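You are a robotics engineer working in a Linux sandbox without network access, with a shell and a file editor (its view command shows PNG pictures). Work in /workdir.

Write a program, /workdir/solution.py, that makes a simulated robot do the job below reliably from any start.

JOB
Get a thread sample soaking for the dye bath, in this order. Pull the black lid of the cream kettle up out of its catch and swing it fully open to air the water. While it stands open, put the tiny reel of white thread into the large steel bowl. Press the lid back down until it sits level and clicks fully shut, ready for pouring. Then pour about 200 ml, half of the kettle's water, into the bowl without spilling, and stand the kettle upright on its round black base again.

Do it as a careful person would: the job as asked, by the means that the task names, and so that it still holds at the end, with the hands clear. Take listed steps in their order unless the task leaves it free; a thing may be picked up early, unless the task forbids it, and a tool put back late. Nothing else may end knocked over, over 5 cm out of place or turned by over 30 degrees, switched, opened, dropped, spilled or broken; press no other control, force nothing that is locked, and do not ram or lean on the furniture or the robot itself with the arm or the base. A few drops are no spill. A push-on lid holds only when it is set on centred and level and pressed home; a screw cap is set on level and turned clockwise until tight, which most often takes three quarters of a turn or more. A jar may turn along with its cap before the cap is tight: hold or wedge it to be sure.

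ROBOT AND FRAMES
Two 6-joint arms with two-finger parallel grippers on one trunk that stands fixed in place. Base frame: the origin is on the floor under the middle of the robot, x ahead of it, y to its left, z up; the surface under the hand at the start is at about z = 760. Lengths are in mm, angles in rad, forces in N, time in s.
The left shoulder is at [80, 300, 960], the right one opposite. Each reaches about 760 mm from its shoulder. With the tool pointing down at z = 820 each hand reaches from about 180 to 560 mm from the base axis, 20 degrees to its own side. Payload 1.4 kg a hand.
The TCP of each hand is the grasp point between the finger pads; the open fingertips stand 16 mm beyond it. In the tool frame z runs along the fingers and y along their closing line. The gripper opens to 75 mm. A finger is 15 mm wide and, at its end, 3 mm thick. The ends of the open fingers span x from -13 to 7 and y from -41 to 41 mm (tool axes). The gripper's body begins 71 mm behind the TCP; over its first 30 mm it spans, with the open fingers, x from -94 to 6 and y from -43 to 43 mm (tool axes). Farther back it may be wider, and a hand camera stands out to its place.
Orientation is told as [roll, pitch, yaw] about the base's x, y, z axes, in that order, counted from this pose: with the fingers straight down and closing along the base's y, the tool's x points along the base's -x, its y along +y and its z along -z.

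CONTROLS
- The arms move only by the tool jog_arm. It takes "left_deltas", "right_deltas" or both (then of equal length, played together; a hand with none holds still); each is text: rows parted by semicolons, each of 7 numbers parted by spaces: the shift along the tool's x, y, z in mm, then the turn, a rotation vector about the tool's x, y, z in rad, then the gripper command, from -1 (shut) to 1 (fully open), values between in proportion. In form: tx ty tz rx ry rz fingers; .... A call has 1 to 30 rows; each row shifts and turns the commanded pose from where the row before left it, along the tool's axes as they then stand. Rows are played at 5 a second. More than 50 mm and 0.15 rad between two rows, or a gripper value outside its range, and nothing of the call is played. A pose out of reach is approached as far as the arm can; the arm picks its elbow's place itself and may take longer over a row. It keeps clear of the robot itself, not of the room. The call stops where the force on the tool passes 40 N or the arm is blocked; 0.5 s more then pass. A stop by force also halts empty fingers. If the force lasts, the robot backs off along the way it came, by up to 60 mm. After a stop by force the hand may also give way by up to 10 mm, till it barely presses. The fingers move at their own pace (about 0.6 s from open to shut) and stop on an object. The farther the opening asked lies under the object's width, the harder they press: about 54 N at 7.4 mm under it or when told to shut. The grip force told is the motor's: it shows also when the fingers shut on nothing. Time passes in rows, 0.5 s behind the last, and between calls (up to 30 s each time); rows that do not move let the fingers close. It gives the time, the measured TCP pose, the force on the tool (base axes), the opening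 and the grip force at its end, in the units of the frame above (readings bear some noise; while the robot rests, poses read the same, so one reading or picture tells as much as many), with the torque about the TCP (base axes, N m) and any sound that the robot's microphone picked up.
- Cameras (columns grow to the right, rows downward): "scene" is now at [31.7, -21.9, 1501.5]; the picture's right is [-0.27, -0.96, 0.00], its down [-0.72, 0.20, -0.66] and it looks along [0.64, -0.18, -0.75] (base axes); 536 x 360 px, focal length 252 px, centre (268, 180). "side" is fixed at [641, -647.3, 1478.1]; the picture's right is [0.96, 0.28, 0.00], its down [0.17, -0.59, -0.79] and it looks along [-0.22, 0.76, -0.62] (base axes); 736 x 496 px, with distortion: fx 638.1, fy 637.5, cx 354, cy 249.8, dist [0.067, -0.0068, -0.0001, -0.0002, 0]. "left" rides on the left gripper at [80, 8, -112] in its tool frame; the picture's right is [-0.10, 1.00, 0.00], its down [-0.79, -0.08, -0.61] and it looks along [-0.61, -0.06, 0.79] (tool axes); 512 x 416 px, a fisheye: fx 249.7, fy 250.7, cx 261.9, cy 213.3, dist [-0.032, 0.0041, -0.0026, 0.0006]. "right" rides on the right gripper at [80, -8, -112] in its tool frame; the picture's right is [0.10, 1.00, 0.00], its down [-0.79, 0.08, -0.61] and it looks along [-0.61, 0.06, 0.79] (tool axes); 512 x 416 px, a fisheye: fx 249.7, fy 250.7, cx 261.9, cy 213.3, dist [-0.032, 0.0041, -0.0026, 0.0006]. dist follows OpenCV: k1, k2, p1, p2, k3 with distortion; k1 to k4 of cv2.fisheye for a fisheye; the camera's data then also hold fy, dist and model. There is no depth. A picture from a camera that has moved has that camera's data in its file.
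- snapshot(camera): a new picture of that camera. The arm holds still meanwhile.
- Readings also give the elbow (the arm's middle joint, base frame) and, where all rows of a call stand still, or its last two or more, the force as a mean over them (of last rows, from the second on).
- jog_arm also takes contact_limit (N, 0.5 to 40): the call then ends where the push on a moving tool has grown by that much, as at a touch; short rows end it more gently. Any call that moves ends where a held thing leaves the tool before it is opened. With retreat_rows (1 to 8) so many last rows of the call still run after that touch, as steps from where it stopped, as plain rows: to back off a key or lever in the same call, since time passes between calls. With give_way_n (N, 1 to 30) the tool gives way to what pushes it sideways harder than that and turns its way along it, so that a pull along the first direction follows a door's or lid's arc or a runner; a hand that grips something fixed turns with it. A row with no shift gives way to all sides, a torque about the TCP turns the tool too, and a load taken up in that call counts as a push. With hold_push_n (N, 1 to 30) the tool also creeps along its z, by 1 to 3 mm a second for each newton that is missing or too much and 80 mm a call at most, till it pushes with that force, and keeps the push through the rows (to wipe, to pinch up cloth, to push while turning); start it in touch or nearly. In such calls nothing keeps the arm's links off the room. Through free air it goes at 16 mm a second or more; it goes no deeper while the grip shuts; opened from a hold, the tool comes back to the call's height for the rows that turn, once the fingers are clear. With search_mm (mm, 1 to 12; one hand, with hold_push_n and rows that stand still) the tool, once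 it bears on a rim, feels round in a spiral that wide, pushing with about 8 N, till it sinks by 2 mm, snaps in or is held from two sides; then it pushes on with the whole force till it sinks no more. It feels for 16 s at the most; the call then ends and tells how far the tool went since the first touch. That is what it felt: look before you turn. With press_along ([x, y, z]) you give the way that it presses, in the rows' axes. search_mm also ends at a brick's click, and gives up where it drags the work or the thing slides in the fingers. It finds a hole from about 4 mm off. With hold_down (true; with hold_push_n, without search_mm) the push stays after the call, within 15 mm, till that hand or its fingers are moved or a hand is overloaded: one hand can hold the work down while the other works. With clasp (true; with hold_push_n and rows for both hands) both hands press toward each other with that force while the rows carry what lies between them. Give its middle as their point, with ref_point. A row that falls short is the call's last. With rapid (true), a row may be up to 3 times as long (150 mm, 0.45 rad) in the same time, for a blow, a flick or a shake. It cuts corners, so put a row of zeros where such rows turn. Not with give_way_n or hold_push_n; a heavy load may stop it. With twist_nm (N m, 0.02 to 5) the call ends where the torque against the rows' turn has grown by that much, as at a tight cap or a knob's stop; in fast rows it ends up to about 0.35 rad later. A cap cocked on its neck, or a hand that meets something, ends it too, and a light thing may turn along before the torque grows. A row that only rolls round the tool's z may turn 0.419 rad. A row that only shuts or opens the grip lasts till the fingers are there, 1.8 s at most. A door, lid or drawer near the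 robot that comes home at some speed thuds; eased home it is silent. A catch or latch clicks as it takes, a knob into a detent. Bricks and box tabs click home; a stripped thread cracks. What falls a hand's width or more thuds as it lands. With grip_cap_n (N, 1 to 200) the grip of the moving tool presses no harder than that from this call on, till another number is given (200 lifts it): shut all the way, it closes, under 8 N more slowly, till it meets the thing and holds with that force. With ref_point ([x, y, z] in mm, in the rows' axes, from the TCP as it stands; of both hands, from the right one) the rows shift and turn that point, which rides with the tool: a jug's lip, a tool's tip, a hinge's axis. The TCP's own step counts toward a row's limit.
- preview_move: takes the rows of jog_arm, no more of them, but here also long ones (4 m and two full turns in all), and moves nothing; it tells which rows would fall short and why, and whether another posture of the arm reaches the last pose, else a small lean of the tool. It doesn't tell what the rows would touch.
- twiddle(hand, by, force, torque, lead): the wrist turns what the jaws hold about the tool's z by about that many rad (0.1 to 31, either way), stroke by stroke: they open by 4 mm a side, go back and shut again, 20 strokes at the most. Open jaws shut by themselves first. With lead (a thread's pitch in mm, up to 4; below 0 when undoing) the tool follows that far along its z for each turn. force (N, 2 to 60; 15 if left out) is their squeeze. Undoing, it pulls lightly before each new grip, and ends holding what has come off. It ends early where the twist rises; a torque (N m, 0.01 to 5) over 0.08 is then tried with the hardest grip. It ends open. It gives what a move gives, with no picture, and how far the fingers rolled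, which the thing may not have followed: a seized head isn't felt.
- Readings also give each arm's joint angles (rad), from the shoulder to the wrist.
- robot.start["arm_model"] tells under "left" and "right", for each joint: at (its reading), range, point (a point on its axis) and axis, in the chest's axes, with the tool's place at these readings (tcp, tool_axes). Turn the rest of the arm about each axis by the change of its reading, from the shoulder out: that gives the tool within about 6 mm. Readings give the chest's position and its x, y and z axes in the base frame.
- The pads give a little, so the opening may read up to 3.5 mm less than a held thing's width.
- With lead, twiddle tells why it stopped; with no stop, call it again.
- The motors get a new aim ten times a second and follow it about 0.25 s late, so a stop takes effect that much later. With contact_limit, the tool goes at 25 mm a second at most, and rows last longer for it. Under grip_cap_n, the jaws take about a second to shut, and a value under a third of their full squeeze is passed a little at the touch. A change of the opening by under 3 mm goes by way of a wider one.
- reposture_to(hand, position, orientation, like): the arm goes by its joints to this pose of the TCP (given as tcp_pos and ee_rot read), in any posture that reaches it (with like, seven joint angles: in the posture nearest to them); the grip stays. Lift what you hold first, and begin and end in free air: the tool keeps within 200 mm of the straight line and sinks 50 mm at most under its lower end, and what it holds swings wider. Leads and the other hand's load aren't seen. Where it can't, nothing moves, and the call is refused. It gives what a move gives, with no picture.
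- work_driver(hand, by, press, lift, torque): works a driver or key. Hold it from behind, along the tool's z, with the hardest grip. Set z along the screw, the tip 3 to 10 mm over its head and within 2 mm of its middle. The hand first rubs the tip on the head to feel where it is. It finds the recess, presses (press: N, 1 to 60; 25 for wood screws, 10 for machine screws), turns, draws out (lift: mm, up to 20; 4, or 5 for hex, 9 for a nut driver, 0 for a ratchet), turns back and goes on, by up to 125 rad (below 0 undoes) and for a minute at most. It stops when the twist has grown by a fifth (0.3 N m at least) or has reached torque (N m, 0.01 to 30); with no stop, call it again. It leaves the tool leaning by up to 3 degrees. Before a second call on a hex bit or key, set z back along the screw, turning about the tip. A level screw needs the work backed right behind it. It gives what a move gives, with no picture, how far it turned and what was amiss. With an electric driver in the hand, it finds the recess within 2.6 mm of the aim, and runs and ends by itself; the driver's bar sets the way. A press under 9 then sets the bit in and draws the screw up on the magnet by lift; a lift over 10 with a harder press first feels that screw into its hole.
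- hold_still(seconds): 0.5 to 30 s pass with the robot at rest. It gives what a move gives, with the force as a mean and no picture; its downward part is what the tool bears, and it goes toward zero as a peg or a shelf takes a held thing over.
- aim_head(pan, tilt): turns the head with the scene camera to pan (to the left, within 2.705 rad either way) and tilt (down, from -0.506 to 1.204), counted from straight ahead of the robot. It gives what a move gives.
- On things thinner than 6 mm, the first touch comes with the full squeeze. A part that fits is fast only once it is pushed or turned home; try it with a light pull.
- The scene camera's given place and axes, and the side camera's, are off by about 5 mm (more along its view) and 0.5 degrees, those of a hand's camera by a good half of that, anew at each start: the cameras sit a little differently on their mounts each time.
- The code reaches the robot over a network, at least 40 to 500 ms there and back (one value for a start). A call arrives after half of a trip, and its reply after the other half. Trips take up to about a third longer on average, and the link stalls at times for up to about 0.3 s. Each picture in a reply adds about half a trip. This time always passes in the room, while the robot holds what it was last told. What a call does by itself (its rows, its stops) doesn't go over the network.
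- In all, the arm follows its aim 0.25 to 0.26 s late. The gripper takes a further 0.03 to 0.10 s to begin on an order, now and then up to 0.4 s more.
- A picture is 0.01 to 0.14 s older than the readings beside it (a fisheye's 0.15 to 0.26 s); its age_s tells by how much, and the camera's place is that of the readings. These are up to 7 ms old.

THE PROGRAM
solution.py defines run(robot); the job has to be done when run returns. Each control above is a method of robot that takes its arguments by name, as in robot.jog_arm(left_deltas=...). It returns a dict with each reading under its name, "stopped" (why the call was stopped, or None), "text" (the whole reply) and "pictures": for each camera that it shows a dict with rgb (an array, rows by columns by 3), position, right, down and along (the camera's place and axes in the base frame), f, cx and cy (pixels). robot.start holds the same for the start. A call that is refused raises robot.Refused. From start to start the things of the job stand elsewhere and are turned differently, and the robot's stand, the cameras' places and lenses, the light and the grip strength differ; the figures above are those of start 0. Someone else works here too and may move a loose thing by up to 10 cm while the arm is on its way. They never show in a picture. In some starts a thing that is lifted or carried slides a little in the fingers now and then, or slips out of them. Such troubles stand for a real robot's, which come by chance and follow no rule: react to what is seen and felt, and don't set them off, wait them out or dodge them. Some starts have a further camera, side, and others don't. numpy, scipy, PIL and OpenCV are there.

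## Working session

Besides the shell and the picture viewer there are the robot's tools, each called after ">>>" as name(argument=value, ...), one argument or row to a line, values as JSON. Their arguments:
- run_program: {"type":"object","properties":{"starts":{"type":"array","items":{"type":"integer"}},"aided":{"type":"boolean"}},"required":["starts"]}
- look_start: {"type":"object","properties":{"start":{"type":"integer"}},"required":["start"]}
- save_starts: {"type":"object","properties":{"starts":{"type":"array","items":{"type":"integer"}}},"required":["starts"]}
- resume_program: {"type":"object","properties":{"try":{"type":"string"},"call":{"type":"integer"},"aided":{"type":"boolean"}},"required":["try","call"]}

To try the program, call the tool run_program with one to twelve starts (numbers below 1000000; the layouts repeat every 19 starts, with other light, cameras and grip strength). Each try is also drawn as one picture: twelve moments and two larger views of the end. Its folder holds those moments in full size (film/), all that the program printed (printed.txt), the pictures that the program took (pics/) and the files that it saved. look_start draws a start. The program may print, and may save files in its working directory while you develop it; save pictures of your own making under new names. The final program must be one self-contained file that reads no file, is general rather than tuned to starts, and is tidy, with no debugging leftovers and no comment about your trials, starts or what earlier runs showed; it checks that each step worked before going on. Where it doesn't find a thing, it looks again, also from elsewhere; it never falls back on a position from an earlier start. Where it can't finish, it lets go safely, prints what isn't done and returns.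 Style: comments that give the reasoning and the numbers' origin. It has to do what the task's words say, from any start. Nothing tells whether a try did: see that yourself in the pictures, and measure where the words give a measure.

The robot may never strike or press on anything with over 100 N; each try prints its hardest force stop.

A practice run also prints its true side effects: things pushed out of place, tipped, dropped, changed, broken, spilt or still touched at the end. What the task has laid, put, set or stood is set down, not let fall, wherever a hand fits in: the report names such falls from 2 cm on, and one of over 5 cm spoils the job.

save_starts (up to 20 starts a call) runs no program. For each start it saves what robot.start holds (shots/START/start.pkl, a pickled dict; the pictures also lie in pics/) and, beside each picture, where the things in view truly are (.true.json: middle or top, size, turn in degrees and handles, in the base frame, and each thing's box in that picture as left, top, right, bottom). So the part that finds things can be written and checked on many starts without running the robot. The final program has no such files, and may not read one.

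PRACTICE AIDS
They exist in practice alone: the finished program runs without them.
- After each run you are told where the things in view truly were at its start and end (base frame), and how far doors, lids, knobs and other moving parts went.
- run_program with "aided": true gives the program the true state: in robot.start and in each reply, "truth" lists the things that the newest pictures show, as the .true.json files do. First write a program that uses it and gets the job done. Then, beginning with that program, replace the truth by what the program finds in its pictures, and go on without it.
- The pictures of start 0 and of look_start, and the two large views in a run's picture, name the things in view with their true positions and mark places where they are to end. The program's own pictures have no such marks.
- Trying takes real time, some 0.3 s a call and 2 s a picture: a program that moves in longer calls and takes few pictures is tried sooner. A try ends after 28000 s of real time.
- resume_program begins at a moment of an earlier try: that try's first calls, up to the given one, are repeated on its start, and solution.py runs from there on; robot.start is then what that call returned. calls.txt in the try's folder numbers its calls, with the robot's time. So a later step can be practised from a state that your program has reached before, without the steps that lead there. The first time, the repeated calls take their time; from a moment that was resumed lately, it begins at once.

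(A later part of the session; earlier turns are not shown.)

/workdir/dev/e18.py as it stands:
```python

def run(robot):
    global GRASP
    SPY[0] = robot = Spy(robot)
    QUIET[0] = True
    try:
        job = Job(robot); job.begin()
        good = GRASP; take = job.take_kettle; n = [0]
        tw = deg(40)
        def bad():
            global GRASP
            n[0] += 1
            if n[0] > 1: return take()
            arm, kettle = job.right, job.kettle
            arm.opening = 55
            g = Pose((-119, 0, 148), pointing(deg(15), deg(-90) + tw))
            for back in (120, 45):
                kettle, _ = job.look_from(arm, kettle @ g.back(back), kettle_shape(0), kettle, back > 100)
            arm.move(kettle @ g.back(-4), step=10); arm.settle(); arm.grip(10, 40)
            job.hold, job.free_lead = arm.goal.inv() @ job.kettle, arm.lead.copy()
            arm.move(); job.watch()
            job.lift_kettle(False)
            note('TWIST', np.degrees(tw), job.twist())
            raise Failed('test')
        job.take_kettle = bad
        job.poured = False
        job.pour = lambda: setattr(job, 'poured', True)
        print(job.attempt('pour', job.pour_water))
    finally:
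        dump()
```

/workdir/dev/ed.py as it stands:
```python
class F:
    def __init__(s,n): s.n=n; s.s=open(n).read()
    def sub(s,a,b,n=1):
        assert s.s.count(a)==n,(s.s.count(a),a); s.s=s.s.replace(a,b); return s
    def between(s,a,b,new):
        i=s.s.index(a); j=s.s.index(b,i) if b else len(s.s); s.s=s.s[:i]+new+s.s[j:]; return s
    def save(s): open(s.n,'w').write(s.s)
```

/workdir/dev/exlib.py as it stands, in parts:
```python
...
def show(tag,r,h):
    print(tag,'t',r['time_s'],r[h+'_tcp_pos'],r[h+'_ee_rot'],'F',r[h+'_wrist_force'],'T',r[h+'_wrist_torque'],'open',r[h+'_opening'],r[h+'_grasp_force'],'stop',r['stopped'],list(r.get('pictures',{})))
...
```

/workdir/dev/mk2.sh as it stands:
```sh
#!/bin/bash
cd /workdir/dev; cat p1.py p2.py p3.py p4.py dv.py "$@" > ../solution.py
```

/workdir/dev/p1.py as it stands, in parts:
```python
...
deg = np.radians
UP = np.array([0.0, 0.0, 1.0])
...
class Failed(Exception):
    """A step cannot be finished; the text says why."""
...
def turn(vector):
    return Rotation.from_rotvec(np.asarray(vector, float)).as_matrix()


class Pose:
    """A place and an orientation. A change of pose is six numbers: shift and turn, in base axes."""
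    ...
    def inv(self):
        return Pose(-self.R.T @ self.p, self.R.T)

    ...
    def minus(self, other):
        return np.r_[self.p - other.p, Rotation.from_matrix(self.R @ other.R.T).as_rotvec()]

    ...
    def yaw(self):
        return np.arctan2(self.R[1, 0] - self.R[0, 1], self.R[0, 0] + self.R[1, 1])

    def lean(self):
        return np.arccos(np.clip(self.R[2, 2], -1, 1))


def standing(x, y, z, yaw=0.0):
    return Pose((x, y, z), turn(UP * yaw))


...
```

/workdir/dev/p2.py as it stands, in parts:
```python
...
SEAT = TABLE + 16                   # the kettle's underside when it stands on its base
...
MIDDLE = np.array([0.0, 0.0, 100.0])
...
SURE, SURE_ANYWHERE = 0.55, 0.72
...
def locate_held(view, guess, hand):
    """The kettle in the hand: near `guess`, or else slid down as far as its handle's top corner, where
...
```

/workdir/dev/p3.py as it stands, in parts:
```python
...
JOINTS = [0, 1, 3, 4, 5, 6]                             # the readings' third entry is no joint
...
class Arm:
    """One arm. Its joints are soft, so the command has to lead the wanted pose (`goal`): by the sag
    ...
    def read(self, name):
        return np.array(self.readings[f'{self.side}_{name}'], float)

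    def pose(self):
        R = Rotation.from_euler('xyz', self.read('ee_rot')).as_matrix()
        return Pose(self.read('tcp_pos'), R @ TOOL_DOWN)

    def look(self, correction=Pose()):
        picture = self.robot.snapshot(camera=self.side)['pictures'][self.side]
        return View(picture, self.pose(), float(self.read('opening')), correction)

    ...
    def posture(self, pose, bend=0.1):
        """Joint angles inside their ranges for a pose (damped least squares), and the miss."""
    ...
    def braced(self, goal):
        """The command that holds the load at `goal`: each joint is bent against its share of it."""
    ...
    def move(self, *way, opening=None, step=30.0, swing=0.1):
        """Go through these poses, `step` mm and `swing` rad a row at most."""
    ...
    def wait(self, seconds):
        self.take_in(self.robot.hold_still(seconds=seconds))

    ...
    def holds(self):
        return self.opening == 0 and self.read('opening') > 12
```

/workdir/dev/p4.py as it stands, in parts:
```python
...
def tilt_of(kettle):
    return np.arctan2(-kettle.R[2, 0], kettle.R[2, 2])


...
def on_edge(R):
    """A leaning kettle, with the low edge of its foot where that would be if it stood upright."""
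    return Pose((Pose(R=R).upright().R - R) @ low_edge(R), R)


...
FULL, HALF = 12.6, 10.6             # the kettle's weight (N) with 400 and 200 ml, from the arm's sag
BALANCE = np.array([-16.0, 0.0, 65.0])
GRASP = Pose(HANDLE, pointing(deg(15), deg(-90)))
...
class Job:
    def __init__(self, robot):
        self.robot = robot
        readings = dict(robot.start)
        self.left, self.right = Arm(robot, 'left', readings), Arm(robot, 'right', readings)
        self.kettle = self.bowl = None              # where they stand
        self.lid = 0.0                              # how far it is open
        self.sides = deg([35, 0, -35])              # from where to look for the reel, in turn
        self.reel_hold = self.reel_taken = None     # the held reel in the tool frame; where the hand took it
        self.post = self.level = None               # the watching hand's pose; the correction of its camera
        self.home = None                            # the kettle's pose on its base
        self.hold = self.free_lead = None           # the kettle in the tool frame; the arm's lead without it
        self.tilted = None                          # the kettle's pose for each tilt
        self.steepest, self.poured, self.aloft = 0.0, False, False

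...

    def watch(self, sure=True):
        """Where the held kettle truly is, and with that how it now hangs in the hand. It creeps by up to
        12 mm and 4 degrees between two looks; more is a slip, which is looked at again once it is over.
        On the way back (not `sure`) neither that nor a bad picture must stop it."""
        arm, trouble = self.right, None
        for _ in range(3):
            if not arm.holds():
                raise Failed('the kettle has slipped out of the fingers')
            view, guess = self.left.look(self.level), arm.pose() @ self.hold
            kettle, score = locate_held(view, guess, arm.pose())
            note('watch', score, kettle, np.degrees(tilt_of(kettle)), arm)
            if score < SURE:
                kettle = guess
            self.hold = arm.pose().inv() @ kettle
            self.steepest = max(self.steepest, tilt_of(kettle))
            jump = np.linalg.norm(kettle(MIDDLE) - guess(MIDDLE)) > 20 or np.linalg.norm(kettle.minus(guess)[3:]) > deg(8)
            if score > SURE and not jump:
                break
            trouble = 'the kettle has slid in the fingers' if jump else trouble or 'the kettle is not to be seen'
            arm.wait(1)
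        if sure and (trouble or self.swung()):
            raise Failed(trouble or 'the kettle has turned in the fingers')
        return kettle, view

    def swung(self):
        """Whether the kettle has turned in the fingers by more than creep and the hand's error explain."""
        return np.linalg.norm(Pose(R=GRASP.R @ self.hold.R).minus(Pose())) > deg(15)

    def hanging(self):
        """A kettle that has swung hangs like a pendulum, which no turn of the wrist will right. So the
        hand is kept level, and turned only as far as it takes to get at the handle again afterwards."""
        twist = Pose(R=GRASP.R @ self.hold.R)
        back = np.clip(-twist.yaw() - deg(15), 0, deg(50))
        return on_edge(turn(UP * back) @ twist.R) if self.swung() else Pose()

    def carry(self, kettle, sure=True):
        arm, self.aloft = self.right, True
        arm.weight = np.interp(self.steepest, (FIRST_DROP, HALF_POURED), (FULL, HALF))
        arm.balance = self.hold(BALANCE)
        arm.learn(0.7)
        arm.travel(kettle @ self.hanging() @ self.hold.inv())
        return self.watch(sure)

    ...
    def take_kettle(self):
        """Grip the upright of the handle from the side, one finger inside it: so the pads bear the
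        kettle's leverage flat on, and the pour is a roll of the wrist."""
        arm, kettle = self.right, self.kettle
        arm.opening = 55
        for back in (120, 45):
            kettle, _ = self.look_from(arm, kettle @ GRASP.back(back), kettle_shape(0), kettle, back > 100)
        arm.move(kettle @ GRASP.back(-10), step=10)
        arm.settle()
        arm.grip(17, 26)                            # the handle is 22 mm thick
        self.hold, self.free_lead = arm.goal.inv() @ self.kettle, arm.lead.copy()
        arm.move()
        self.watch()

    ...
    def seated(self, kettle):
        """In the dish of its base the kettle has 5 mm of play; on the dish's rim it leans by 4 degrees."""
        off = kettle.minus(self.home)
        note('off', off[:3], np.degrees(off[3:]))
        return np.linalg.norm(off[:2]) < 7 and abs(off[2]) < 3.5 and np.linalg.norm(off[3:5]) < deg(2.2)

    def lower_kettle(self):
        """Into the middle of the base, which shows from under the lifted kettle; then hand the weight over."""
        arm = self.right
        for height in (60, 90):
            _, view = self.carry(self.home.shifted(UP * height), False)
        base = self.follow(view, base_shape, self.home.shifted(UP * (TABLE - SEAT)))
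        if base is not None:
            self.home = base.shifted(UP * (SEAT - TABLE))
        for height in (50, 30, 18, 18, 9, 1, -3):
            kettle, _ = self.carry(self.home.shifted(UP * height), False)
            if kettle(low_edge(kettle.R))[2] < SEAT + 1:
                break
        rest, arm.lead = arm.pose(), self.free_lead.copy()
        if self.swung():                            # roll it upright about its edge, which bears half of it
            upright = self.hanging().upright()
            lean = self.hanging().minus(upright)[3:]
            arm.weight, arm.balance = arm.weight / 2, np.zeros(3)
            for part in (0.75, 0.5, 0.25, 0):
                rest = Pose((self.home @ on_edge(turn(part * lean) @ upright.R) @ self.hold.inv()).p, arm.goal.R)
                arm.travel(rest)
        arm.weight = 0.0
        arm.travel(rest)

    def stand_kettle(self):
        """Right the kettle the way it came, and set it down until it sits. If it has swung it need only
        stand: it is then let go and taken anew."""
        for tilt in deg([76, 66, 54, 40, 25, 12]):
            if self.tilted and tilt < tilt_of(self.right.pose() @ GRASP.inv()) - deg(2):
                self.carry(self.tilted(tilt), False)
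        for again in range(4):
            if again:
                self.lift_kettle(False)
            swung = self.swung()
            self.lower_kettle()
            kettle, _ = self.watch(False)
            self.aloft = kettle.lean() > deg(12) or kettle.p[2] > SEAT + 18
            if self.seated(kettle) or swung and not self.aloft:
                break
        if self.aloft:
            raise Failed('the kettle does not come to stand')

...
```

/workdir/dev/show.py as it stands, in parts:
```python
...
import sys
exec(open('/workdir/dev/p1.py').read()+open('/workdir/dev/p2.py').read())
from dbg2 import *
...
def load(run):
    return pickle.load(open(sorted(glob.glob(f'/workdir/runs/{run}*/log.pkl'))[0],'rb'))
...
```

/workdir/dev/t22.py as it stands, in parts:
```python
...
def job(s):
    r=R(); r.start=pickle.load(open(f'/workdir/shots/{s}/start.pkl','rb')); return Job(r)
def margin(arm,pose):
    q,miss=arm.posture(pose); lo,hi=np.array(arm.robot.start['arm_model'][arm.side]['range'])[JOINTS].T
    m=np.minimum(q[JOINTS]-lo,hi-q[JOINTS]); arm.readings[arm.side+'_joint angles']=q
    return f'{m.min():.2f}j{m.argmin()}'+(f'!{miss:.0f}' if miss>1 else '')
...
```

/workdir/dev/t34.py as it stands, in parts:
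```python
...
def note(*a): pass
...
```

```bash
cd /workdir/dev; grep -v -E 'fit #' ../runs/036_start1/notes.txt | cut -c1-200 | sed -n 25,60p; ./show.py 036_start1 47 49 53 --full --raw --H=400
```

```text
#59 t=68 watch 0.89 true [633.7 -89.4 843.4] tilt -0.94 lean 0.2 | fit-true [-8.9  1.1 -4.6] [-1.2  0.5 -0.3] | err [0.1 0.6 5.3] [-0.2 -0.3 -0. ] op 23.2 lead [-1.6  1.2  8.3] [ 0.7 -1.   0.5]
#61 t=69 watch 0.89 true [611.  -88.9 839.3] tilt -0.53 lean 0.7 | fit-true [-6.9  1.8 -0.9] [-0.3  0.4 -0.4] | err [-4.4 -1.3 -0.2] [ 0.  -0.4 -0.2] op 23.3 lead [-1.5  1.7 12. ] [ 0.6 -1.2  0.5]
#63 t=71 watch 0.93 true [612.  -89.7 868.3] tilt -0.58 lean -1.1 | fit-true [-7.5  3.7 -1.1] [-0.4  0.2 -0.1] | err [0.3 0.2 0. ] [-0.5  0.6 -0.1] op 23.3 lead [-4.6  0.8 11.9] [ 0.6 -1.5  0.4]
#65 t=73 watch 0.91 true [611.5 -89.1 848.5] tilt -0.68 lean -1.2 | fit-true [-3.8  4.6  3.2] [ 0.3 -0.5 -0.3] | err [ -0.3  -0.2 -20.6] [-0.5  1.9  0.1] op 23.8 lead [-4.4  0.9 11.9] [ 0.2 -1.1  0.4]
#67 t=74 watch 0.91 true [600.5 -94.2 803.8] tilt 0.52 lean 1.1 | fit-true [-6.1  3.7  1.7] [-0.1  0.  -0.2] | err [ 5.4  0.5 -0.3] [ 0.2 -0.8 -0.3] op 23.8 lead [-4.6  0.7 -2.5] [-0.1  0.2  0.4]
#69 t=76 watch 0.92 true [606.6 -93.2 790.2] tilt 0.28 lean 0.3 | fit-true [-7.1  2.7  0.7] [-0.5  0.2  0.1] | err [1.8 0.5 1.5] [ 0.3 -0.4 -0.3] op 23.8 lead [-0.8  1.  -2.7] [ 0.  -0.3  0.2]
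#71 t=78 watch 0.93 true [608.7 -93.5 789.2] tilt 0.26 lean 0.0 | fit-true [-7.3  2.6  0.6] [-0.4  0.1  0.2] | err [1.5 1.3 2.6] [ 0.6 -0.1  0.2] op 23.8 lead [ 0.4  1.4 -1.7] [ 0.2 -0.7  0. ]
#73 t=79 watch 0.92 true [609.2 -92.3 780.6] tilt -0.38 lean 0.4 | fit-true [-8.7  3.7  1.6] [-0.4  0.3  0.4] | err [0.3 0.8 3. ] [ 0.2 -0.4  0.2] op 23.8 lead [1.5 2.3 0.2] [ 0.7 -0.7  0.1]
#75 t=81 watch 0.90 true [651.3 -82.8 789.8] tilt -1.89 lean 6.5 | fit-true [-25.8   5.1   4.6] [1.1 2.6 5.3] | err [ 1.3 -6.4 -3.5] [-0.4  1.  -0.5] op 23.9 lead [1.7 2.8 2.2] [ 0.8 -1.   0.3]
   !! 76 82.7 stopped (right hand): the held thing left the tool; the commanded pose is now the measured one ['stops so far: 1', 'stopped (right hand): the held thing left the tool; the commanded pose
#76 t=83 TROUBLE clear the hands stopped (right hand): the held thing left the tool; the commanded pose is now the measured one
#82 t=94 survey 0.55 0.86 <[ 761.4 -183.5  781.1] [  0.4   0.1 -83.8]> <[660.7 191.1 774.7] [ 0.1 -0.9  0.1]>
#84 t=100 survey 0.55 0.84 <[ 757.2 -402.1  780.7] [   0.2    0.2 -162.6]> <[659.1 196.8 774.4] [ 0.2 -0.9 -0. ]>
#86 t=108 survey 0.59 0.80 <[ 704.4 -162.8  772.8] [ -0.3  -0.3 152.8]> <[659.2 189.  769.6] [-0.1 -0.6  0. ]>
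#89 t=118 survey 0.72 0.91 <[582.  -74.8 772.9] [ -0.4  -0.2 131. ]> <[664.1 193.4 755.5] [-0.1  0.4 -0. ]>
#91 t=124 TROUBLE pour the thing is not where it was
#94 t=129 survey 0.55 0.81 <[ 759.5 -184.7  781.2] [  0.4   0.1 -84.3]> <[661.2 192.1 773.7] [ 0.1 -0.8  0.1]>
#96 t=135 survey 0.59 0.86 <[ 759.8 -381.4  772.1] [  -0.1    0.4 -106.8]> <[658.7 197.3 774.5] [ 0.1 -0.9  0. ]>
#98 t=141 survey 0.59 0.80 <[ 758.5 -384.7  778.3] [  -0.1    0.3 -174.6]> <[659.5 188.9 769.8] [-0.1 -0.6  0.1]>
#101 t=152 survey 0.72 0.91 <[582.2 -74.9 774. ] [ -0.3  -0.2 127.8]> <[665.3 194.3 755.7] [-0.1  0.3 -0. ]>
#104 t=160 TROUBLE pour the thing is not where it was
#107 t=166 survey 0.57 0.87 <[ 762.  -386.3  777.6] [ -0.2   0.2 172. ]> <[661.2 190.7 774.5] [ 0.2 -0.9  0. ]>
#109 t=172 survey 0.56 0.85 <[ 759.6 -381.1  771.8] [  -0.1    0.4 -106.4]> <[658.5 197.  774.7] [ 0.1 -0.9  0. ]>
#111 t=178 survey 0.59 0.82 <[ 755.  -386.   776.6] [  -0.1    0.2 -172.6]> <[658.9 188.6 770. ] [-0.1 -0.6  0.1]>
#114 t=188 survey 0.70 0.92 <[581.2 -74.9 774.1] [ -0.3  -0.2 127.1]> <[664.5 193.4 755.3] [-0.   0.4 -0. ]>
#114 t=188 TROUBLE pour the kettle or the bowl is not to be seen
#116 t=195 survey 0.56 0.84 <[ 762.4 -187.   781.9] [  0.4   0.1 -89.1]> <[660.8 191.6 774.5] [ 0.1 -0.9  0.1]>
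#118 t=202 survey 0.55 0.85 <[ 756.5 -399.6  777.8] [  0.2   0.1 159.1]> <[659.  197.  774.5] [ 0.1 -0.9  0. ]>
#120 t=208 survey 0.58 0.83 <[ 756.5 -385.5  779.8] [  -0.1    0.4 -171.1]> <[658.7 188.9 770.1] [-0.1 -0.6  0. ]>
#123 t=219 survey 0.61 0.92 <[ 720.6 -163.9  772.3] [ -0.4  -0.2 160.2]> <[664.4 193.7 754.7] [-0.1  0.4 -0. ]>
#123 t=219 TROUBLE pour the kettle or the bowl is not to be seen
#125 t=225 survey 0.56 0.85 <[ 758.1 -386.5  776.8] [  -0.1    0.2 -154.9]> <[661.5 192.1 773.3] [ 0.1 -0.8  0.1]>
#127 t=231 survey 0.58 0.85 <[ 759.7 -380.1  772.2] [  -0.1    0.3 -107.3]> <[658.1 196.9 774.9] [ 0.1 -0.9  0. ]>
#129 t=238 survey 0.58 0.81 <[ 705.3 -162.3  773.7] [ -0.3  -0.2 153.1]> <[659.  189.5 769.5] [-0.1 -0.6  0.1]>
#132 t=249 survey 0.73 0.90 <[582.1 -75.9 772.1] [ -0.2  -0.4 101.8]> <[664.  193.4 755.6] [-0.1  0.4 -0. ]>
#134 t=258 TROUBLE pour the thing is not where it was
```

View /workdir/runs/036_start1/film.png

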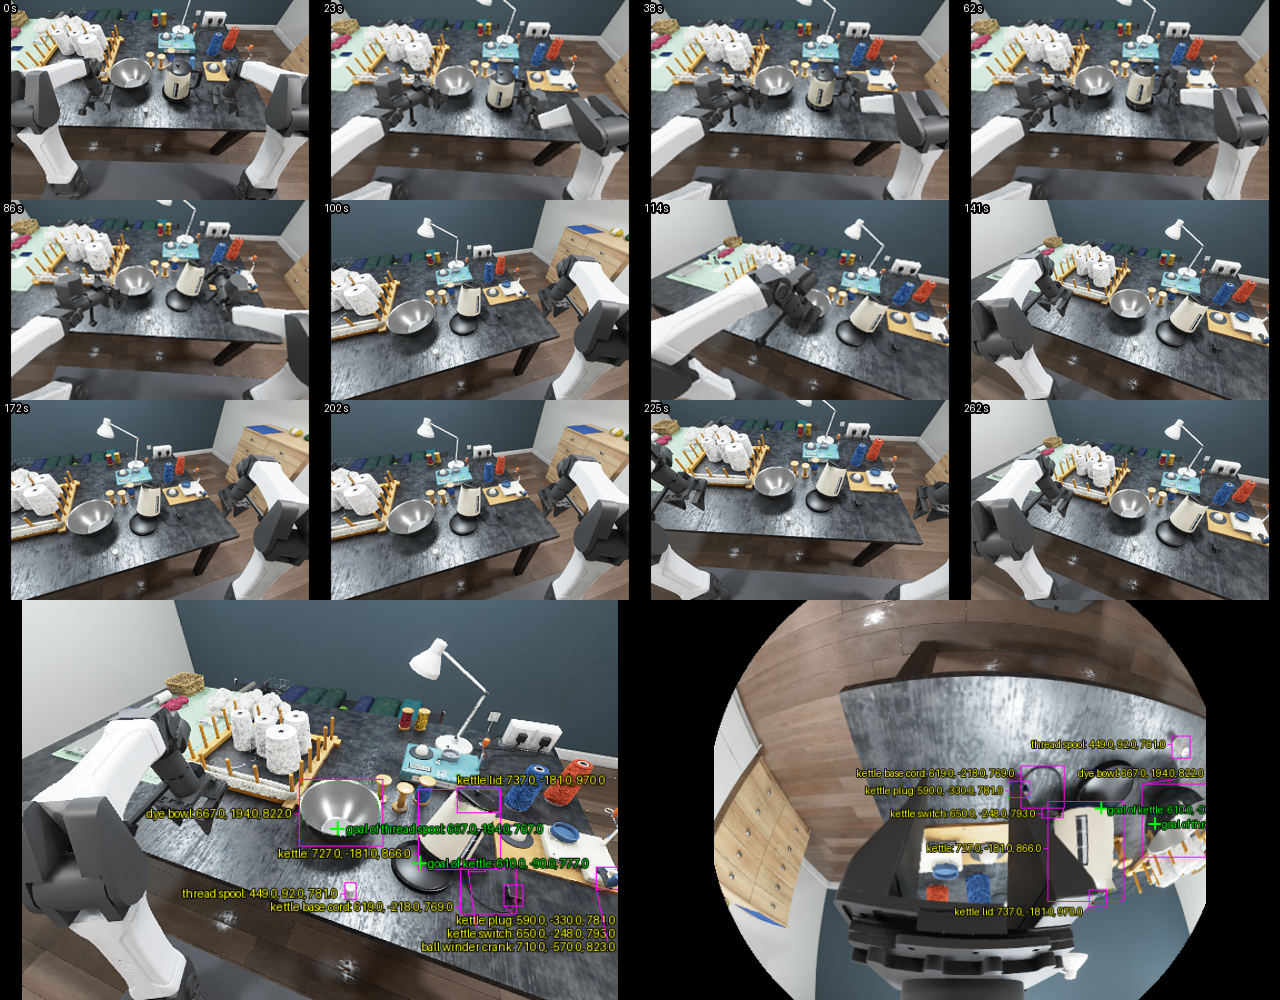

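```bash
cd /workdir/dev; cat > /tmp/e.py <<'E'
import sys; sys.path.insert(0,'/workdir/dev')
from ed import F
f=F('/workdir/dev/p4.py')
f.between('    def watch(self','    def carry(self','''    def watch(self, sure=True):
        """Where the held kettle truly is, and with that how it now hangs in the hand. It creeps by up to
        12 mm and 4 degrees between two looks; more is a slip, which is looked at again once it is over.
        On the way back (not `sure`) neither that nor a bad picture must stop it."""
        arm = self.right
        for _ in range(3):
            if not arm.holds():
                raise Failed('the kettle has slipped out of the fingers')
            view, guess = self.left.look(self.level), arm.pose() @ self.hold
            kettle, score = locate_held(view, guess, arm.pose())
            note('watch', score, kettle, np.degrees(tilt_of(kettle)), arm)
            if score < SURE:
                kettle = guess
            self.hold = arm.pose().inv() @ kettle
            self.steepest = max(self.steepest, tilt_of(kettle))
            jump = np.linalg.norm(kettle(MIDDLE) - guess(MIDDLE)) > 20 or angle_between(kettle, guess) > deg(8)
            self.slipped |= jump or angle_between(kettle @ GRASP, arm.pose()) > deg(15)
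            note('hold', self.hold.inv().p, np.degrees(angle_between(kettle @ GRASP, arm.pose())), self.slipped)
            if score > SURE and not jump:
                break
            arm.wait(1)
        if sure and (self.slipped or score < SURE):
            raise Failed('the kettle has slid in the fingers' if self.slipped else 'the kettle is not to be seen')
        return kettle, view

    def hanging(self):
        """A kettle that has slipped may hang like a pendulum, which no turn of the wrist will right. So the
        hand keeps its level, and is turned only as far as it takes to get at the handle again afterwards."""
        twist = Pose(R=GRASP.R @ self.hold.R)
        back = np.clip(-twist.yaw() - deg(15), 0, deg(50))
        return on_edge(turn(UP * back) @ twist.R) if self.slipped else Pose()

''')
f.sub("        if self.swung():                            # roll","        if self.slipped:                            # roll")
f.sub("            swung = self.swung()\n","")
f.sub("self.seated(kettle) or swung and not self.aloft","self.seated(kettle) or self.slipped and not self.aloft")
f.sub("If it has swung it need only","If it has slipped it need only")
f.sub("self.steepest, self.poured, self.aloft = 0.0, False, False","self.steepest = 0.0\n        self.aloft = self.slipped = self.poured = False")
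f.sub("self.hold, self.free_lead = arm.goal.inv() @ self.kettle, arm.lead.copy()\n        arm.move()\n        self.watch()",
      "self.hold, self.free_lead, self.slipped = arm.goal.inv() @ self.kettle, arm.lead.copy(), False\n        arm.move()\n        self.watch()")
f.save()
f=F('/workdir/dev/p1.py')
f.sub('''def standing(x, y''','''def angle_between(one, other):
    return np.linalg.norm(one.minus(other)[3:])


def standing(x, y''')
f.save()
f=F('/workdir/dev/e18.py')
f.sub("arm.move(); job.watch()","arm.move(); job.watch(False)").sub("job.twist()","job.hanging()").sub("g.back(-4)","g.back(-10)")
f.save()
E
python3 /tmp/e.py; ./mk2.sh e18.py
```

```text
(no output)
```

>>> run_program(
  starts=[1,17],
  aided=true,
)

```text
start 1: the program ran to its end; ended at 41 s after 29 calls; force stops 0; side effects: kettle tipped; kettle is still touched; picture: runs/037_start1/film.png
truly, at the start (base frame, mm): kettle lid middle [611.0, -93.0, 975.0], turned to -0.0 degrees (shut 0.0, open 82.0); thread spool middle [449.0, 92.0, 781.0], turned 157.0 degrees; dye bowl middle [667.0, 194.0, 822.0], turned 6.0 degrees; kettle middle [610.0, -121.0, 874.0], turned -90.0 degrees; kettle switch middle [513.0, -145.0, 798.0], turned to 0.0 degrees (shut 0.0, open 14.0); kettle plug middle [590.0, -330.0, 781.0], turned -90.0 degrees; kettle base cord middle [619.0, -218.0, 769.0]; kettle base middle [610.0, -90.0, 771.0], turned -90.0 degrees; ball winder crank middle [710.0, -570.0, 823.0], turned to 0.0 degrees (shut 0.0, open 360.0); ball winder core middle [790.0, -130.0, 807.0], turned -90.0 degrees
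truly, at the end (base frame, mm): kettle lid middle [729.0, -103.0, 969.0], turned to -0.0 degrees (shut 0.0, open 82.0); thread spool middle [449.0, 92.0, 781.0], turned 157.0 degrees; dye bowl middle [667.0, 194.0, 822.0], turned 6.0 degrees; kettle middle [650.0, -147.0, 917.0], turned -122.0 degrees; kettle base top [610.0, -90.0, 777.0], turned 0.0 degrees; kettle switch middle [529.0, -114.0, 911.0], turned to -0.0 degrees (shut 0.0, open 14.0); kettle base cord middle [619.0, -218.0, 769.0]; ball winder core middle [790.0, -130.0, 807.0], turned -90.0 degrees; kettle base middle [610.0, -90.0, 771.0], turned -90.0 degrees; kettle plug middle [590.0, -330.0, 781.0], turned -90.0 degrees; ball winder core middle [850.0, -210.0, 807.0], turned -90.0 degrees; empty spool middle [850.0, 10.0, 811.0], turned -90.0 degrees; full spool middle [920.0, -60.0, 811.0], turned -90.0 degrees; empty spool middle [870.0, 90.0, 811.0], turned -90.0 degrees; ball winder crank middle [710.0, -570.0, 823.0], turned to 0.0 degrees (shut 0.0, open 360.0); spool winder run key middle [1050.0, -180.0, 824.0], slid to -0.0 (shut 0.0, open 2.0)
truly, parts that move: kettle lid turns from 0 (shut) to 82 (open) degrees: -0 at the start, -0 to -0 on the way, -0 at the end; kettle switch turns from 0 (shut) to 14 (open) degrees: 0 at the start, 0 to 0 on the way, -0 at the end; ball winder crank turns from 0 (shut) to 360 (open) degrees: 0 at the start, 0 to 0 on the way, 0 at the end; ball winder chuck turns from 0 (shut) to 360 (open) degrees: 0 at the start, 0 to 0 on the way, 0 at the end; spool winder run key slides from 0 (shut) to 2 (open) mm: -0 at the start, -0 to -0 on the way, -0 at the end
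pour: it found no way there; nothing moved
clear the hands: it found no way there; nothing moved
clear the hands: a pose is out of reach
clear the hands: a pose is out of reach
False

start 17: the program ran to its end; ended at 897 s after 456 calls; force stops 0; side effects: kettle base was pushed out of place; kettle is still touched; picture: runs/037_start17/film.png
truly, at the start (base frame, mm): kettle lid middle [511.0, -143.0, 975.0], turned to -0.0 degrees (shut 0.0, open 82.0); thread spool middle [352.0, 285.0, 781.0], turned -145.0 degrees; dye bowl middle [520.0, 107.0, 822.0], turned -84.0 degrees; kettle middle [510.0, -171.0, 874.0], turned -90.0 degrees; kettle switch middle [413.0, -195.0, 798.0], turned to 0.0 degrees (shut 0.0, open 14.0); kettle plug middle [490.0, -380.0, 781.0], turned -90.0 degrees; kettle base cord middle [519.0, -268.0, 769.0]; kettle base middle [510.0, -140.0, 771.0], turned -90.0 degrees; ball winder core middle [690.0, -180.0, 807.0], turned -90.0 degrees; ball winder core middle [750.0, -260.0, 807.0], turned -90.0 degrees; taut yarn hank middle [626.0, 600.0, 813.0], turned -90.0 degrees; ball winder crank middle [610.0, -620.0, 823.0], turned to 0.0 degrees (shut 0.0, open 360.0); empty spool middle [750.0, -40.0, 811.0], turned -90.0 degrees; ball winder chuck middle [760.0, -548.0, 811.0], turned to 0.0 degrees (shut 0.0, open 360.0)
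truly, at the end (base frame, mm): kettle lid middle [605.0, -143.0, 975.0], turned to -0.0 degrees (shut 0.0, open 82.0); thread spool middle [352.0, 285.0, 781.0], turned -145.0 degrees; dye bowl middle [514.0, 125.0, 822.0], turned -83.0 degrees; kettle middle [587.0, -165.0, 874.0], turned -130.0 degrees; kettle base top [604.0, -143.0, 777.0], turned -104.0 degrees; kettle switch middle [497.0, -122.0, 798.0], turned to 0.0 degrees (shut 0.0, open 14.0); kettle base cord middle [431.0, -298.0, 768.0]; kettle base middle [604.0, -143.0, 771.0], turned 166.0 degrees; kettle plug middle [422.0, -384.0, 781.0], turned -67.0 degrees; ball winder core middle [712.0, -217.0, 807.0], turned -73.0 degrees; ball winder core middle [750.0, -260.0, 807.0], turned -90.0 degrees; empty spool middle [751.0, -39.0, 811.0], turned -90.0 degrees; full spool middle [820.0, -110.0, 811.0], turned -90.0 degrees; empty spool middle [770.0, 40.0, 811.0], turned -90.0 degrees; ball winder crank middle [610.0, -620.0, 823.0], turned to 0.0 degrees (shut 0.0, open 360.0); ball winder chuck middle [760.0, -548.0, 811.0], turned to 0.0 degrees (shut 0.0, open 360.0)
truly, parts that move: kettle lid turns from 0 (shut) to 82 (open) degrees: -0 at the start, -0 to -0 on the way, -0 at the end; kettle switch turns from 0 (shut) to 14 (open) degrees: 0 at the start, 0 to 0 on the way, 0 at the end; ball winder crank turns from 0 (shut) to 360 (open) degrees: 0 at the start, 0 to 0 on the way, 0 at the end; ball winder chuck turns from 0 (shut) to 360 (open) degrees: 0 at the start, 0 to 0 on the way, 0 at the end; spool winder run key slides from 0 (shut) to 2 (open) mm: -0 at the start, -0 to -0 on the way, -0 at the end; counter zero key slides from 0 (shut) to 2 (open) mm: -0 at the start, -0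 to -0 on the way, -0 at the end
pour: test
clear the hands: the kettle does not come to stand
clear the hands: the kettle does not come to stand
clear the hands: the kettle does not come to stand
False
```

```bash
cd /workdir/dev; grep -v -E 'fit #' ../runs/037_start1/notes.txt | cut -c1-170 | sed -n 3,24p; echo; grep -v -E 'fit #' ../runs/037_start17/notes.txt | cut -c1-170 | sed -n 3,52p
```

```text
#19 t=30 watch 0.92 true [612.4 -89.5 775.9] tilt 0.13 lean 0.0 | fit-true [-6.5  2.5  0.2] [-0.5  0.   0.2] | err [-0.3 -1.1  0.1] [ 1.1  1.  -0.9] op 25.8 lead [ 3.6  1
#19 t=30 hold [-120.4   -9.   147.4] 43.92 True
#21 t=32 watch 0.88 true [ 594.5 -110.5  800.1] tilt 7.55 lean 17.4 | fit-true [-6.4  6.9 -0.6] [ 0.9 -0.4  0.3] | err [-17.6 -10.7 -39.9] [-3.2  7.5 -1.5] op 25.2 lead [
#21 t=32 hold [-118.2   -9.9  158. ] 52.37 True
#23 t=35 watch 0.87 true [ 594.5 -110.5  800.1] tilt 7.55 lean 17.4 | fit-true [-8.7  3.3  0.6] [-0.3  0.3  0.2] | err [-17.5 -11.1 -40.1] [-3.2  7.5 -1.5] op 25.1 lead [
#23 t=35 hold [-117.   -10.7  155.5] 53.02 True
#25 t=37 watch 0.67 true [ 597.5 -152.1  828.8] tilt 42.19 lean 19.2 | fit-true [-25.1  20.8   1.7] [6.1 4.  1.2] | err [15.4  3.3 -8.9] [-1.5 -1.1  1.2] op 23.7 lead [ -
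#25 t=37 hold [-116.7   -4.1  167.7] 80.31 True
#27 t=40 watch 0.84 true [ 597.2 -152.   828.8] tilt 42.31 lean 19.2 | fit-true [-13.3   8.2   1.6] [0.4 0.9 0. ] | err [15.3  3.1 -9.3] [-1.6 -1.2  1.2] op 23.7 lead [ -
#27 t=40 hold [-114.8   -9.3  160.5] 83.11 True
#27 t=40 TROUBLE pour it found no way there; nothing moved
#27 t=40 TROUBLE clear the hands it found no way there; nothing moved
#27 t=40 TROUBLE clear the hands a pose is out of reach
#27 t=40 TROUBLE clear the hands a pose is out of reach

#18 t=33 watch 0.77 true [ 512.8 -137.7  777.1] tilt -0.14 lean 0.7 | fit-true [-11.4   8.1   0.2] [-0.7 -0.  -0. ] | err [ 0.7 -2.2 -0.1] [ 1.2  1.2 -1.6] op 25.3 lead [
#18 t=33 hold [-127.   -16.3  136. ] 44.70 True
#20 t=36 watch 0.75 true [ 487.5 -154.5  795.1] tilt 8.74 lean 12.3 | fit-true [-12.6   9.5   0.6] [-0.2  0.   0. ] | err [-16.   -7.  -35.8] [-2.8  6.1 -1.2] op 25.1 lea
#20 t=36 hold [-119.1  -24.3  144.6] 50.67 True
#22 t=39 watch 0.77 true [ 487.3 -155.   795. ] tilt 8.91 lean 12.2 | fit-true [-13.6  10.3   1.3] [-0.3  0.2  0.1] | err [-15.7  -7.6 -35.3] [-2.8  6.1 -1.3] op 24.9 lea
#22 t=39 hold [-119.   -25.6  143.1] 50.98 True
#24 t=42 watch 0.72 true [ 492.  -153.   817.5] tilt 25.73 lean 23.2 | fit-true [-14.9  12.    1.4] [ 0.2 -0.4  1. ] | err [13.  -1.  10.2] [-1.8 -3.2  0.6] op 23.7 lead 
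#24 t=42 hold [-115.3  -26.5  150.8] 63.59 True
#26 t=44 watch 0.75 true [ 492.2 -153.9  817.7] tilt 26.13 lean 23.0 | fit-true [-15.7  11.2   1.6] [-0.1  0.2  0.4] | err [12.9 -1.1  9.7] [-1.8 -3.1  0.7] op 23.6 lead 
#26 t=44 hold [-114.7  -26.1  150.7] 64.74 True
#28 t=47 watch 0.75 true [ 519.7 -201.2  848.4] tilt 47.95 lean 9.0 | fit-true [-18.1  11.1   1.4] [-0.1  0.2 -0.7] | err [10.7 10.5 19.1] [ 0.7 -5.5  2.4] op 23.3 lead [
#28 t=47 hold [-106.9  -23.1  154.6] 90.88 True
#30 t=51 watch 0.74 true [ 519.8 -200.9  848.5] tilt 47.88 lean 9.0 | fit-true [-17.2  11.9   1.7] [-0.2  0.1 -0.2] | err [11.1  8.1 18.6] [ 0.6 -5.6  2.2] op 23.3 lead [
#30 t=51 hold [-106.9  -22.1  154.2] 90.86 True
#30 t=51 TWIST 40.00 <[ 17.  -14.   54.6] [  7.4  43.5 -28.7]>
#30 t=51 TROUBLE pour test
#32 t=54 watch 0.69 true [ 528.6 -121.6  884.2] tilt 45.56 lean 5.3 | fit-true [-12.3  11.    0.7] [-0.2 -1.2 -0.1] | err [-1.8 -3.4  5.3] [ 0.9 -0.4 -1. ] op 23.3 lead [
#32 t=54 hold [-111.8  -24.   150.2] 91.32 True
#34 t=56 watch 0.74 true [ 524.6 -129.2  899.3] tilt 46.82 lean 6.2 | fit-true [-15.5   8.4   0.5] [-0.7 -0.1 -0.8] | err [-5.4  1.8 22.1] [ 1.1 -2.1 -0.1] op 23.3 lead [
#34 t=56 hold [-112.9  -22.6  151.2] 92.31 True
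#36 t=59 watch 0.72 true [ 529.2 -128.5  884.2] tilt 46.25 lean 5.7 | fit-true [-14.8   8.3   0.6] [-0.6 -0.4 -0.6] | err [-5.3  1.8 -0.8] [ 0.3 -0.7  0.7] op 23.3 lead [
#36 t=59 hold [-109.8  -20.9  152.7] 92.68 True
#38 t=61 watch 0.73 true [ 526.6 -122.3  867.9] tilt 45.77 lean 5.4 | fit-true [-13.7   8.8   0.6] [-0.4 -0.6 -0.1] | err [ 0.5  1.8 -5.5] [ 0.  -0.2  0.2] op 23.3 lead [
#38 t=61 hold [-109.8  -21.4  152.2] 92.21 True
#40 t=63 watch 0.70 true [ 527.9 -124.3  858.9] tilt 45.86 lean 4.4 | fit-true [-15.8  10.2   0.8] [ 0.1  0.  -0.1] | err [ 0.2  1.9 -8.1] [-0.1  0.8  0.2] op 23.3 lead [
#40 t=63 hold [-109.   -22.4  151.5] 92.52 True
#42 t=65 watch 0.73 true [ 525.2 -127.1  854.3] tilt 47.23 lean 4.9 | fit-true [-14.7   8.9   1.1] [-0.4 -0.4 -0.2] | err [ 3.8  1.5 -3.5] [-0.   0.3  0. ] op 23.3 lead [
#42 t=65 hold [-107.8  -21.1  151.7] 93.31 True
#44 t=68 watch 0.72 true [ 532.6 -128.7  847.1] tilt 48.29 lean 4.2 | fit-true [-14.3   8.2   1.5] [-0.7 -0.4  0. ] | err [-2.9  4.5 -5. ] [0.3 1.3 0.8] op 23.3 lead [2.9
#44 t=68 hold [-107.1  -20.9  151.9] 93.98 True
#46 t=70 watch 0.71 true [ 534.2 -121.8  836.9] tilt 48.86 lean 4.4 | fit-true [-14.2   7.6   1.7] [-0.7 -0.6 -0.2] | err [-2.2  2.7 -2.3] [0.1 1.  0.6] op 23.3 lead [ 0.
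#46 t=70 hold [-106.3  -20.8  152.2] 94.53 True
#48 t=72 watch 0.69 true [ 532.5 -118.2  834.7] tilt 49.07 lean 4.7 | fit-true [-13.6   7.4   1.6] [-0.7 -0.7 -0.3] | err [-0.9  0.9 -4.3] [0.1 0.7 0.3] op 23.3 lead [-0.
#48 t=72 hold [-106.5  -20.3  152.5] 94.62 True
#54 t=79 watch 0.36 true [ 513.8 -135.2  779.6] tilt 3.06 lean 1.2 | fit-true [ 125.6 -159.6  -29.9] [-29.5 -39.5 -16.4] | err [ 2.4 -1.9  1.2] [-0.5 -1.  -0.7] op 23.1 l
#54 t=79 hold [-106.5  -20.3  152.5] 94.62 True
#56 t=89 watch 0.40 true [ 514.4 -135.   779.4] tilt 2.71 lean 1.1 | fit-true [-231.3 -144.3    3.9] [-41.8  57.   47.5] | err [ 2.9 -1.3  2. ] [-0.4 -1.1 -0.7] op 23.4 l
#56 t=89 hold [-106.5  -20.3  152.5] 94.62 True
#58 t=98 watch 0.34 true [ 514.7 -134.8  779.4] tilt 2.43 lean 1.1 | fit-true [ 138.  -191.7  -13.3] [-37.  -46.3 -22. ] | err [ 3.  -0.9  2.6] [-0.5 -1.1 -0.6] op 23.4 l
#58 t=98 hold [-106.5  -20.3  152.5] 94.62 True
#59 t=108 off [-102.9 -117.2  -27. ] [-46.6  20.1 -30. ]
#61 t=109 watch 0.79 true [ 526.5 -136.9  815.2] tilt 31.54 lean 12.3 | fit-true [-12.2   7.2   0.9] [-1.4 -1.  -0.5] | err [-12.2  -9.6 -43. ] [-3.1  7.9 -1.7] op 23.3 l
#61 t=109 hold [-102.5  -25.8  153.9] 84.61 True
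#63 t=112 watch 0.79 true [ 526.2 -137.1  815.1] tilt 31.70 lean 12.3 | fit-true [-12.9   8.6   1.2] [-1.  -1.  -0.1] | err [-12.5 -10.  -43. ] [-3.1  7.7 -1.7] op 23.3 l
#63 t=112 hold [-102.   -26.1  154.4] 84.25 True
#65 t=115 watch 0.80 true [ 515.2 -170.7  813. ] tilt 27.98 lean 11.7 | fit-true [-14.8  10.7   1.7] [-0.8 -0.3  0.2] | err [ -3.7  -8.3 -21.6] [-2.2  3.  -1.3] op 23.3 l
#65 t=115 hold [-105.   -26.5  152.2] 81.26 True
#67 t=117 watch 0.82 true [ 456.4 -213.1  821. ] tilt 36.47 lean 10.6 | fit-true [-12.9  10.7   1.9] [-1.  -0.7  0.4] | err [ 2.6  5.  -9.3] [1.2 0.9 0.4] op 23.3 lead [ 
#67 t=117 hold [-104.3  -25.1  153.3] 83.27 True
#69 t=120 watch 0.74 true [ 497.8 -155.6  863.1] tilt 46.77 lean 10.3 | fit-true [-6.7 23.5 -0.9] [ 3.7 -2.8  0.1] | err [18.3 10.7 18.4] [ 2.5 -5.8  1.9] op 23.3 lead [ 
```

```bash
cd /workdir/dev; cat > t38.py <<'E'
exec(open('/workdir/dev/show.py').read().split("if __name__")[0])
exec(open('p3.py').read()+open('p4.py').read())
note=lambda *a:None
np.set_printoptions(precision=2,suppress=True,linewidth=200)
class R: pass
r=R(); r.start=pickle.load(open('/workdir/shots/0/start.pkl','rb'))
for run,n in (('037_start1',27),('030_start1003',5),('037_start17',40)):
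    L={e['n']:e for e in load(run)}
    e=L[n]; arm=Arm(r,'right',dict(e['read'])); k=Pose(*max(e['fits'],key=lambda f:f['score'])['pose']); hold=arm.pose().inv()@k
    arm.weight=FULL; arm.balance=hold(BALANCE)
    J=Job(r); J.right=arm; J.hold=hold; J.slipped=True
    print(run,'now',arm.pose().p,arm.pose().R[:,2],arm.read('joint angles'),'lean',np.degrees(J.hanging().lean()),np.degrees(J.hanging().yaw()))
    for xy in ((610,-90),(510,-140),(610,-140)):
      for h in (90,60,0):
        t=standing(*xy,776+h,deg(90))@J.hanging()@hold.inv(); b=arm.braced(t); q,m=arm.posture(b); print(xy,h,t.p,t.R[:,2],b.p,b.R[:,2],q[JOINTS],round(m))
E
python3 t38.py
```

```text
037_start1 now [ 652.5 -185.2 1011. ] [ 0.84  0.48 -0.26] [ 0.08  0.53  0.    1.57 -0.23  1.15 -0.09] lean 45.83862771608767 -21.320507005329425
(610, -90) 90 [ 700.72  -85.02 1105.57] [ 0.62  0.74 -0.26] [ 684.71  -78.91 1231.87] [0.62 0.78 0.01] [ 0.18  0.81  0.51  0.2   0.87 -0.14] 13
(610, -90) 60 [ 700.72  -85.02 1075.57] [ 0.62  0.74 -0.26] [ 686.89  -77.97 1201.13] [0.62 0.78 0.01] [ 0.18  0.94  0.34  0.27  0.85 -0.15] 1
(610, -90) 0 [ 700.72  -85.02 1015.57] [ 0.62  0.74 -0.26] [ 697.61  -75.98 1144.41] [0.62 0.78 0.01] [ 0.18  0.83  0.78 -0.06  0.85 -0.15] 0
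(510, -140) 90 [ 600.72 -135.02 1105.57] [ 0.62  0.74 -0.26] [ 593.18 -126.15 1208.65] [ 0.62  0.78 -0.03] [ 0.11  0.34  1.27 -0.    0.78 -0.18] 0
(510, -140) 60 [ 600.72 -135.02 1075.57] [ 0.62  0.74 -0.26] [ 597.39 -125.68 1178.89] [ 0.62  0.78 -0.03] [ 0.11  0.34  1.39 -0.12  0.78 -0.18] 0
(510, -140) 0 [ 600.72 -135.02 1015.57] [ 0.62  0.74 -0.26] [ 605.33 -124.78 1118.22] [ 0.62  0.78 -0.03] [ 0.11  0.38  1.58 -0.34  0.78 -0.18] 0
(610, -140) 90 [ 700.72 -135.02 1105.57] [ 0.62  0.74 -0.26] [ 684.66 -127.21 1222.33] [ 0.62  0.78 -0.02] [ 0.09  0.81  0.51  0.25  0.77 -0.17] 9
(610, -140) 60 [ 700.72 -135.02 1075.57] [ 0.62  0.74 -0.26] [ 688.2  -126.43 1192.52] [ 0.62  0.78 -0.02] [ 0.09  0.88  0.47  0.26  0.76 -0.19] 0
(610, -140) 0 [ 700.72 -135.02 1015.57] [ 0.62  0.74 -0.26] [ 698.02 -125.51 1134.87] [ 0.62  0.78 -0.02] [ 0.09  0.79  0.86 -0.05  0.76 -0.19] 1
030_start1003 now [ 593.9 -199.2  961.4] [ 0.99  0.07 -0.14] [ 0.23  0.39  0.    2.12 -0.8   1.72  0.05] lean 39.20288743650273 -14.999999999999998
(610, -90) 90 [ 707.29 -159.67 1064.44] [ 0.84  0.47 -0.26] [ 700.25 -148.58 1206.43] [0.85 0.52 0.09] [ 0.13  0.65  0.94 -0.12  1.16  0.01] 0
(610, -90) 60 [ 707.29 -159.67 1034.44] [ 0.84  0.47 -0.26] [ 705.13 -147.95 1176.77] [0.85 0.52 0.09] [ 0.13  0.65  1.06 -0.24  1.16  0.01] 0
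(610, -90) 0 [ 707.29 -159.67  974.44] [ 0.84  0.47 -0.26] [ 714.17 -146.77 1116.37] [0.85 0.52 0.09] [ 0.13  0.69  1.22 -0.44  1.16  0.01] 0
(510, -140) 90 [ 607.29 -209.67 1064.44] [ 0.84  0.47 -0.26] [ 608.48 -197.44 1179.98] [0.85 0.52 0.05] [ 0.04  0.22  1.61 -0.32  1.07 -0.02] 0
(510, -140) 60 [ 607.29 -209.67 1034.44] [ 0.84  0.47 -0.26] [ 612.6  -197.25 1149.49] [0.85 0.52 0.05] [ 0.04  0.25  1.7  -0.43  1.07 -0.02] 0
(510, -140) 0 [ 607.29 -209.67  974.44] [ 0.84  0.47 -0.26] [ 620.2  -196.93 1087.16] [0.85 0.52 0.04] [ 0.04  0.33  1.84 -0.65  1.07 -0.02] 1
(610, -140) 90 [ 707.29 -209.67 1064.44] [ 0.84  0.47 -0.26] [ 701.05 -197.66 1196.94] [0.85 0.52 0.06] [ 0.03  0.63  0.97 -0.1   1.06 -0.02] 0
(610, -140) 60 [ 707.29 -209.67 1034.44] [ 0.84  0.47 -0.26] [ 705.81 -197.5  1167.2 ] [0.85 0.52 0.06] [ 0.03  0.63  1.09 -0.22  1.06 -0.02] 0
(610, -140) 0 [ 707.29 -209.67  974.44] [ 0.84  0.47 -0.26] [ 714.61 -197.2  1106.72] [0.85 0.52 0.06] [ 0.03  0.68  1.25 -0.42  1.06 -0.02] 0
037_start17 now [ 560.8 -108.  1041.1] [ 0.63  0.74 -0.25] [ 0.19  0.29  0.    1.78 -0.18  0.92 -0.21] lean 46.63965054022585 -32.317604560646885
(610, -90) 90 [ 676.95  -64.14 1103.84] [ 0.62  0.74 -0.26] [ 662.8   -59.48 1235.32] [0.63 0.78 0.04] [ 0.23  0.81  0.48  0.23  0.91 -0.15] 1
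(610, -90) 60 [ 676.95  -64.14 1073.84] [ 0.62  0.74 -0.26] [ 668.17  -58.22 1207.53] [0.63 0.78 0.04] [ 0.23  0.74  0.72  0.06  0.91 -0.15] 0
(610, -90) 0 [ 676.95  -64.14 1013.84] [ 0.62  0.74 -0.26] [ 677.85  -55.96 1148.79] [0.63 0.78 0.04] [ 0.23  0.72  0.99 -0.2   0.91 -0.15] 0
(510, -140) 90 [ 576.95 -114.14 1103.84] [ 0.62  0.74 -0.26] [ 572.91 -106.67 1214.04] [0.63 0.78 0.01] [ 0.17  0.25  1.4  -0.09  0.84 -0.18] 0
(510, -140) 60 [ 576.95 -114.14 1073.84] [ 0.62  0.74 -0.26] [ 577.09 -105.96 1184.17] [0.63 0.78 0.01] [ 0.17  0.25  1.52 -0.21  0.84 -0.18] 1
(510, -140) 0 [ 576.95 -114.14 1013.84] [ 0.62  0.74 -0.26] [ 585.16 -104.58 1123.12] [0.63 0.78 0.  ] [ 0.17  0.3   1.7  -0.43  0.84 -0.18] 0
(610, -140) 90 [ 676.95 -114.14 1103.84] [ 0.62  0.74 -0.26] [ 664.12 -107.64 1226.34] [0.63 0.78 0.  ] [ 0.14  0.74  0.6   0.22  0.81 -0.19] 0
(610, -140) 60 [ 676.95 -114.14 1073.84] [ 0.62  0.74 -0.26] [ 669.22 -106.94 1198.  ] [0.63 0.78 0.01] [ 0.14  0.69  0.82  0.06  0.81 -0.19] 0
(610, -140) 0 [ 676.95 -114.14 1013.84] [ 0.62  0.74 -0.26] [ 678.63 -105.65 1138.98] [0.63 0.78 0.01] [ 0.14  0.68  1.07 -0.19  0.81 -0.19] 1
```

```bash
cd /workdir/dev; cat > t39.py <<'E'
exec(open('t22.py').read().split("if __name__")[0])
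for x in (510,560,610):
  for y in (-90,-140,-190):
    o=[]
    for yaw in (-45,-35,-25,-15,30,50,70):
        J=job(0); k=standing(x,y,SEAT,deg(90+yaw))
        o.append(f'{yaw}:'+','.join(margin(J.right,k@GRASP.back(b)) for b in (120,-10)))
    print(x,y,' '.join(o))
E
python3 t39.py
```

```text
510 -90 -45:0.08j3!57,0.24j4 -35:0.23j4,0.39j4 -25:0.30j4,0.58j2 -15:0.27j2,0.53j3 30:0.47j2,0.66j3 50:0.53j4,0.75j4 70:0.28j4,0.45j4
510 -140 -45:0.08j5!48,0.30j4 -35:0.23j4,0.51j4 -25:0.31j2,0.48j2 -15:0.14j2,0.45j3 30:0.52j2,0.68j3 50:0.42j4,0.65j4 70:0.24j4,0.38j4
510 -190 -45:0.14j5,0.40j4 -35:0.28j4,0.43j2 -25:0.15j2,0.41j2 -15:0.08j2!19,0.41j3 30:0.60j2,0.73j3 50:0.34j4,0.55j4 70:0.17j3,0.31j4
560 -90 -45:0.08j5!29,0.28j4 -35:0.24j4,0.46j4 -25:0.39j4,0.69j4 -15:0.40j2,0.61j3 30:0.68j2,0.78j3 50:0.55j4,0.74j4 70:0.29j4,0.45j4
560 -140 -45:0.22j5,0.35j4 -35:0.28j4,0.56j4 -25:0.42j2,0.62j3 -15:0.29j2,0.55j3 30:0.72j2,0.80j3 50:0.45j4,0.65j4 70:0.25j4,0.38j4
560 -190 -45:0.23j4,0.46j4 -35:0.37j4,0.63j2 -25:0.29j2,0.54j3 -15:0.21j2,0.51j3 30:0.68j4,0.85j3 50:0.37j4,0.57j4 70:0.18j2!14,0.08j1!343
610 -90 -45:0.23j4,0.32j4 -35:0.28j4,0.51j4 -25:0.48j4,0.74j4 -15:0.56j2,0.71j3 30:0.79j3,0.93j3 50:0.56j4,0.74j4 70:0.24j2!68,0.46j4!19
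610 -140 -45:0.23j4,0.40j4 -35:0.35j4,0.61j4 -25:0.57j2,0.71j3 -15:0.46j2,0.65j3 30:0.83j4,0.94j3 50:0.48j4,0.66j4 70:0.26j4!19,0.18j2!24
610 -190 -45:0.26j4,0.49j4 -35:0.45j4,0.73j4 -25:0.46j2,0.64j3 -15:0.40j2,0.62j3 30:0.72j4,0.90j4 50:0.40j4,0.58j4 70:0.24j4!34,0.34j4!27
```

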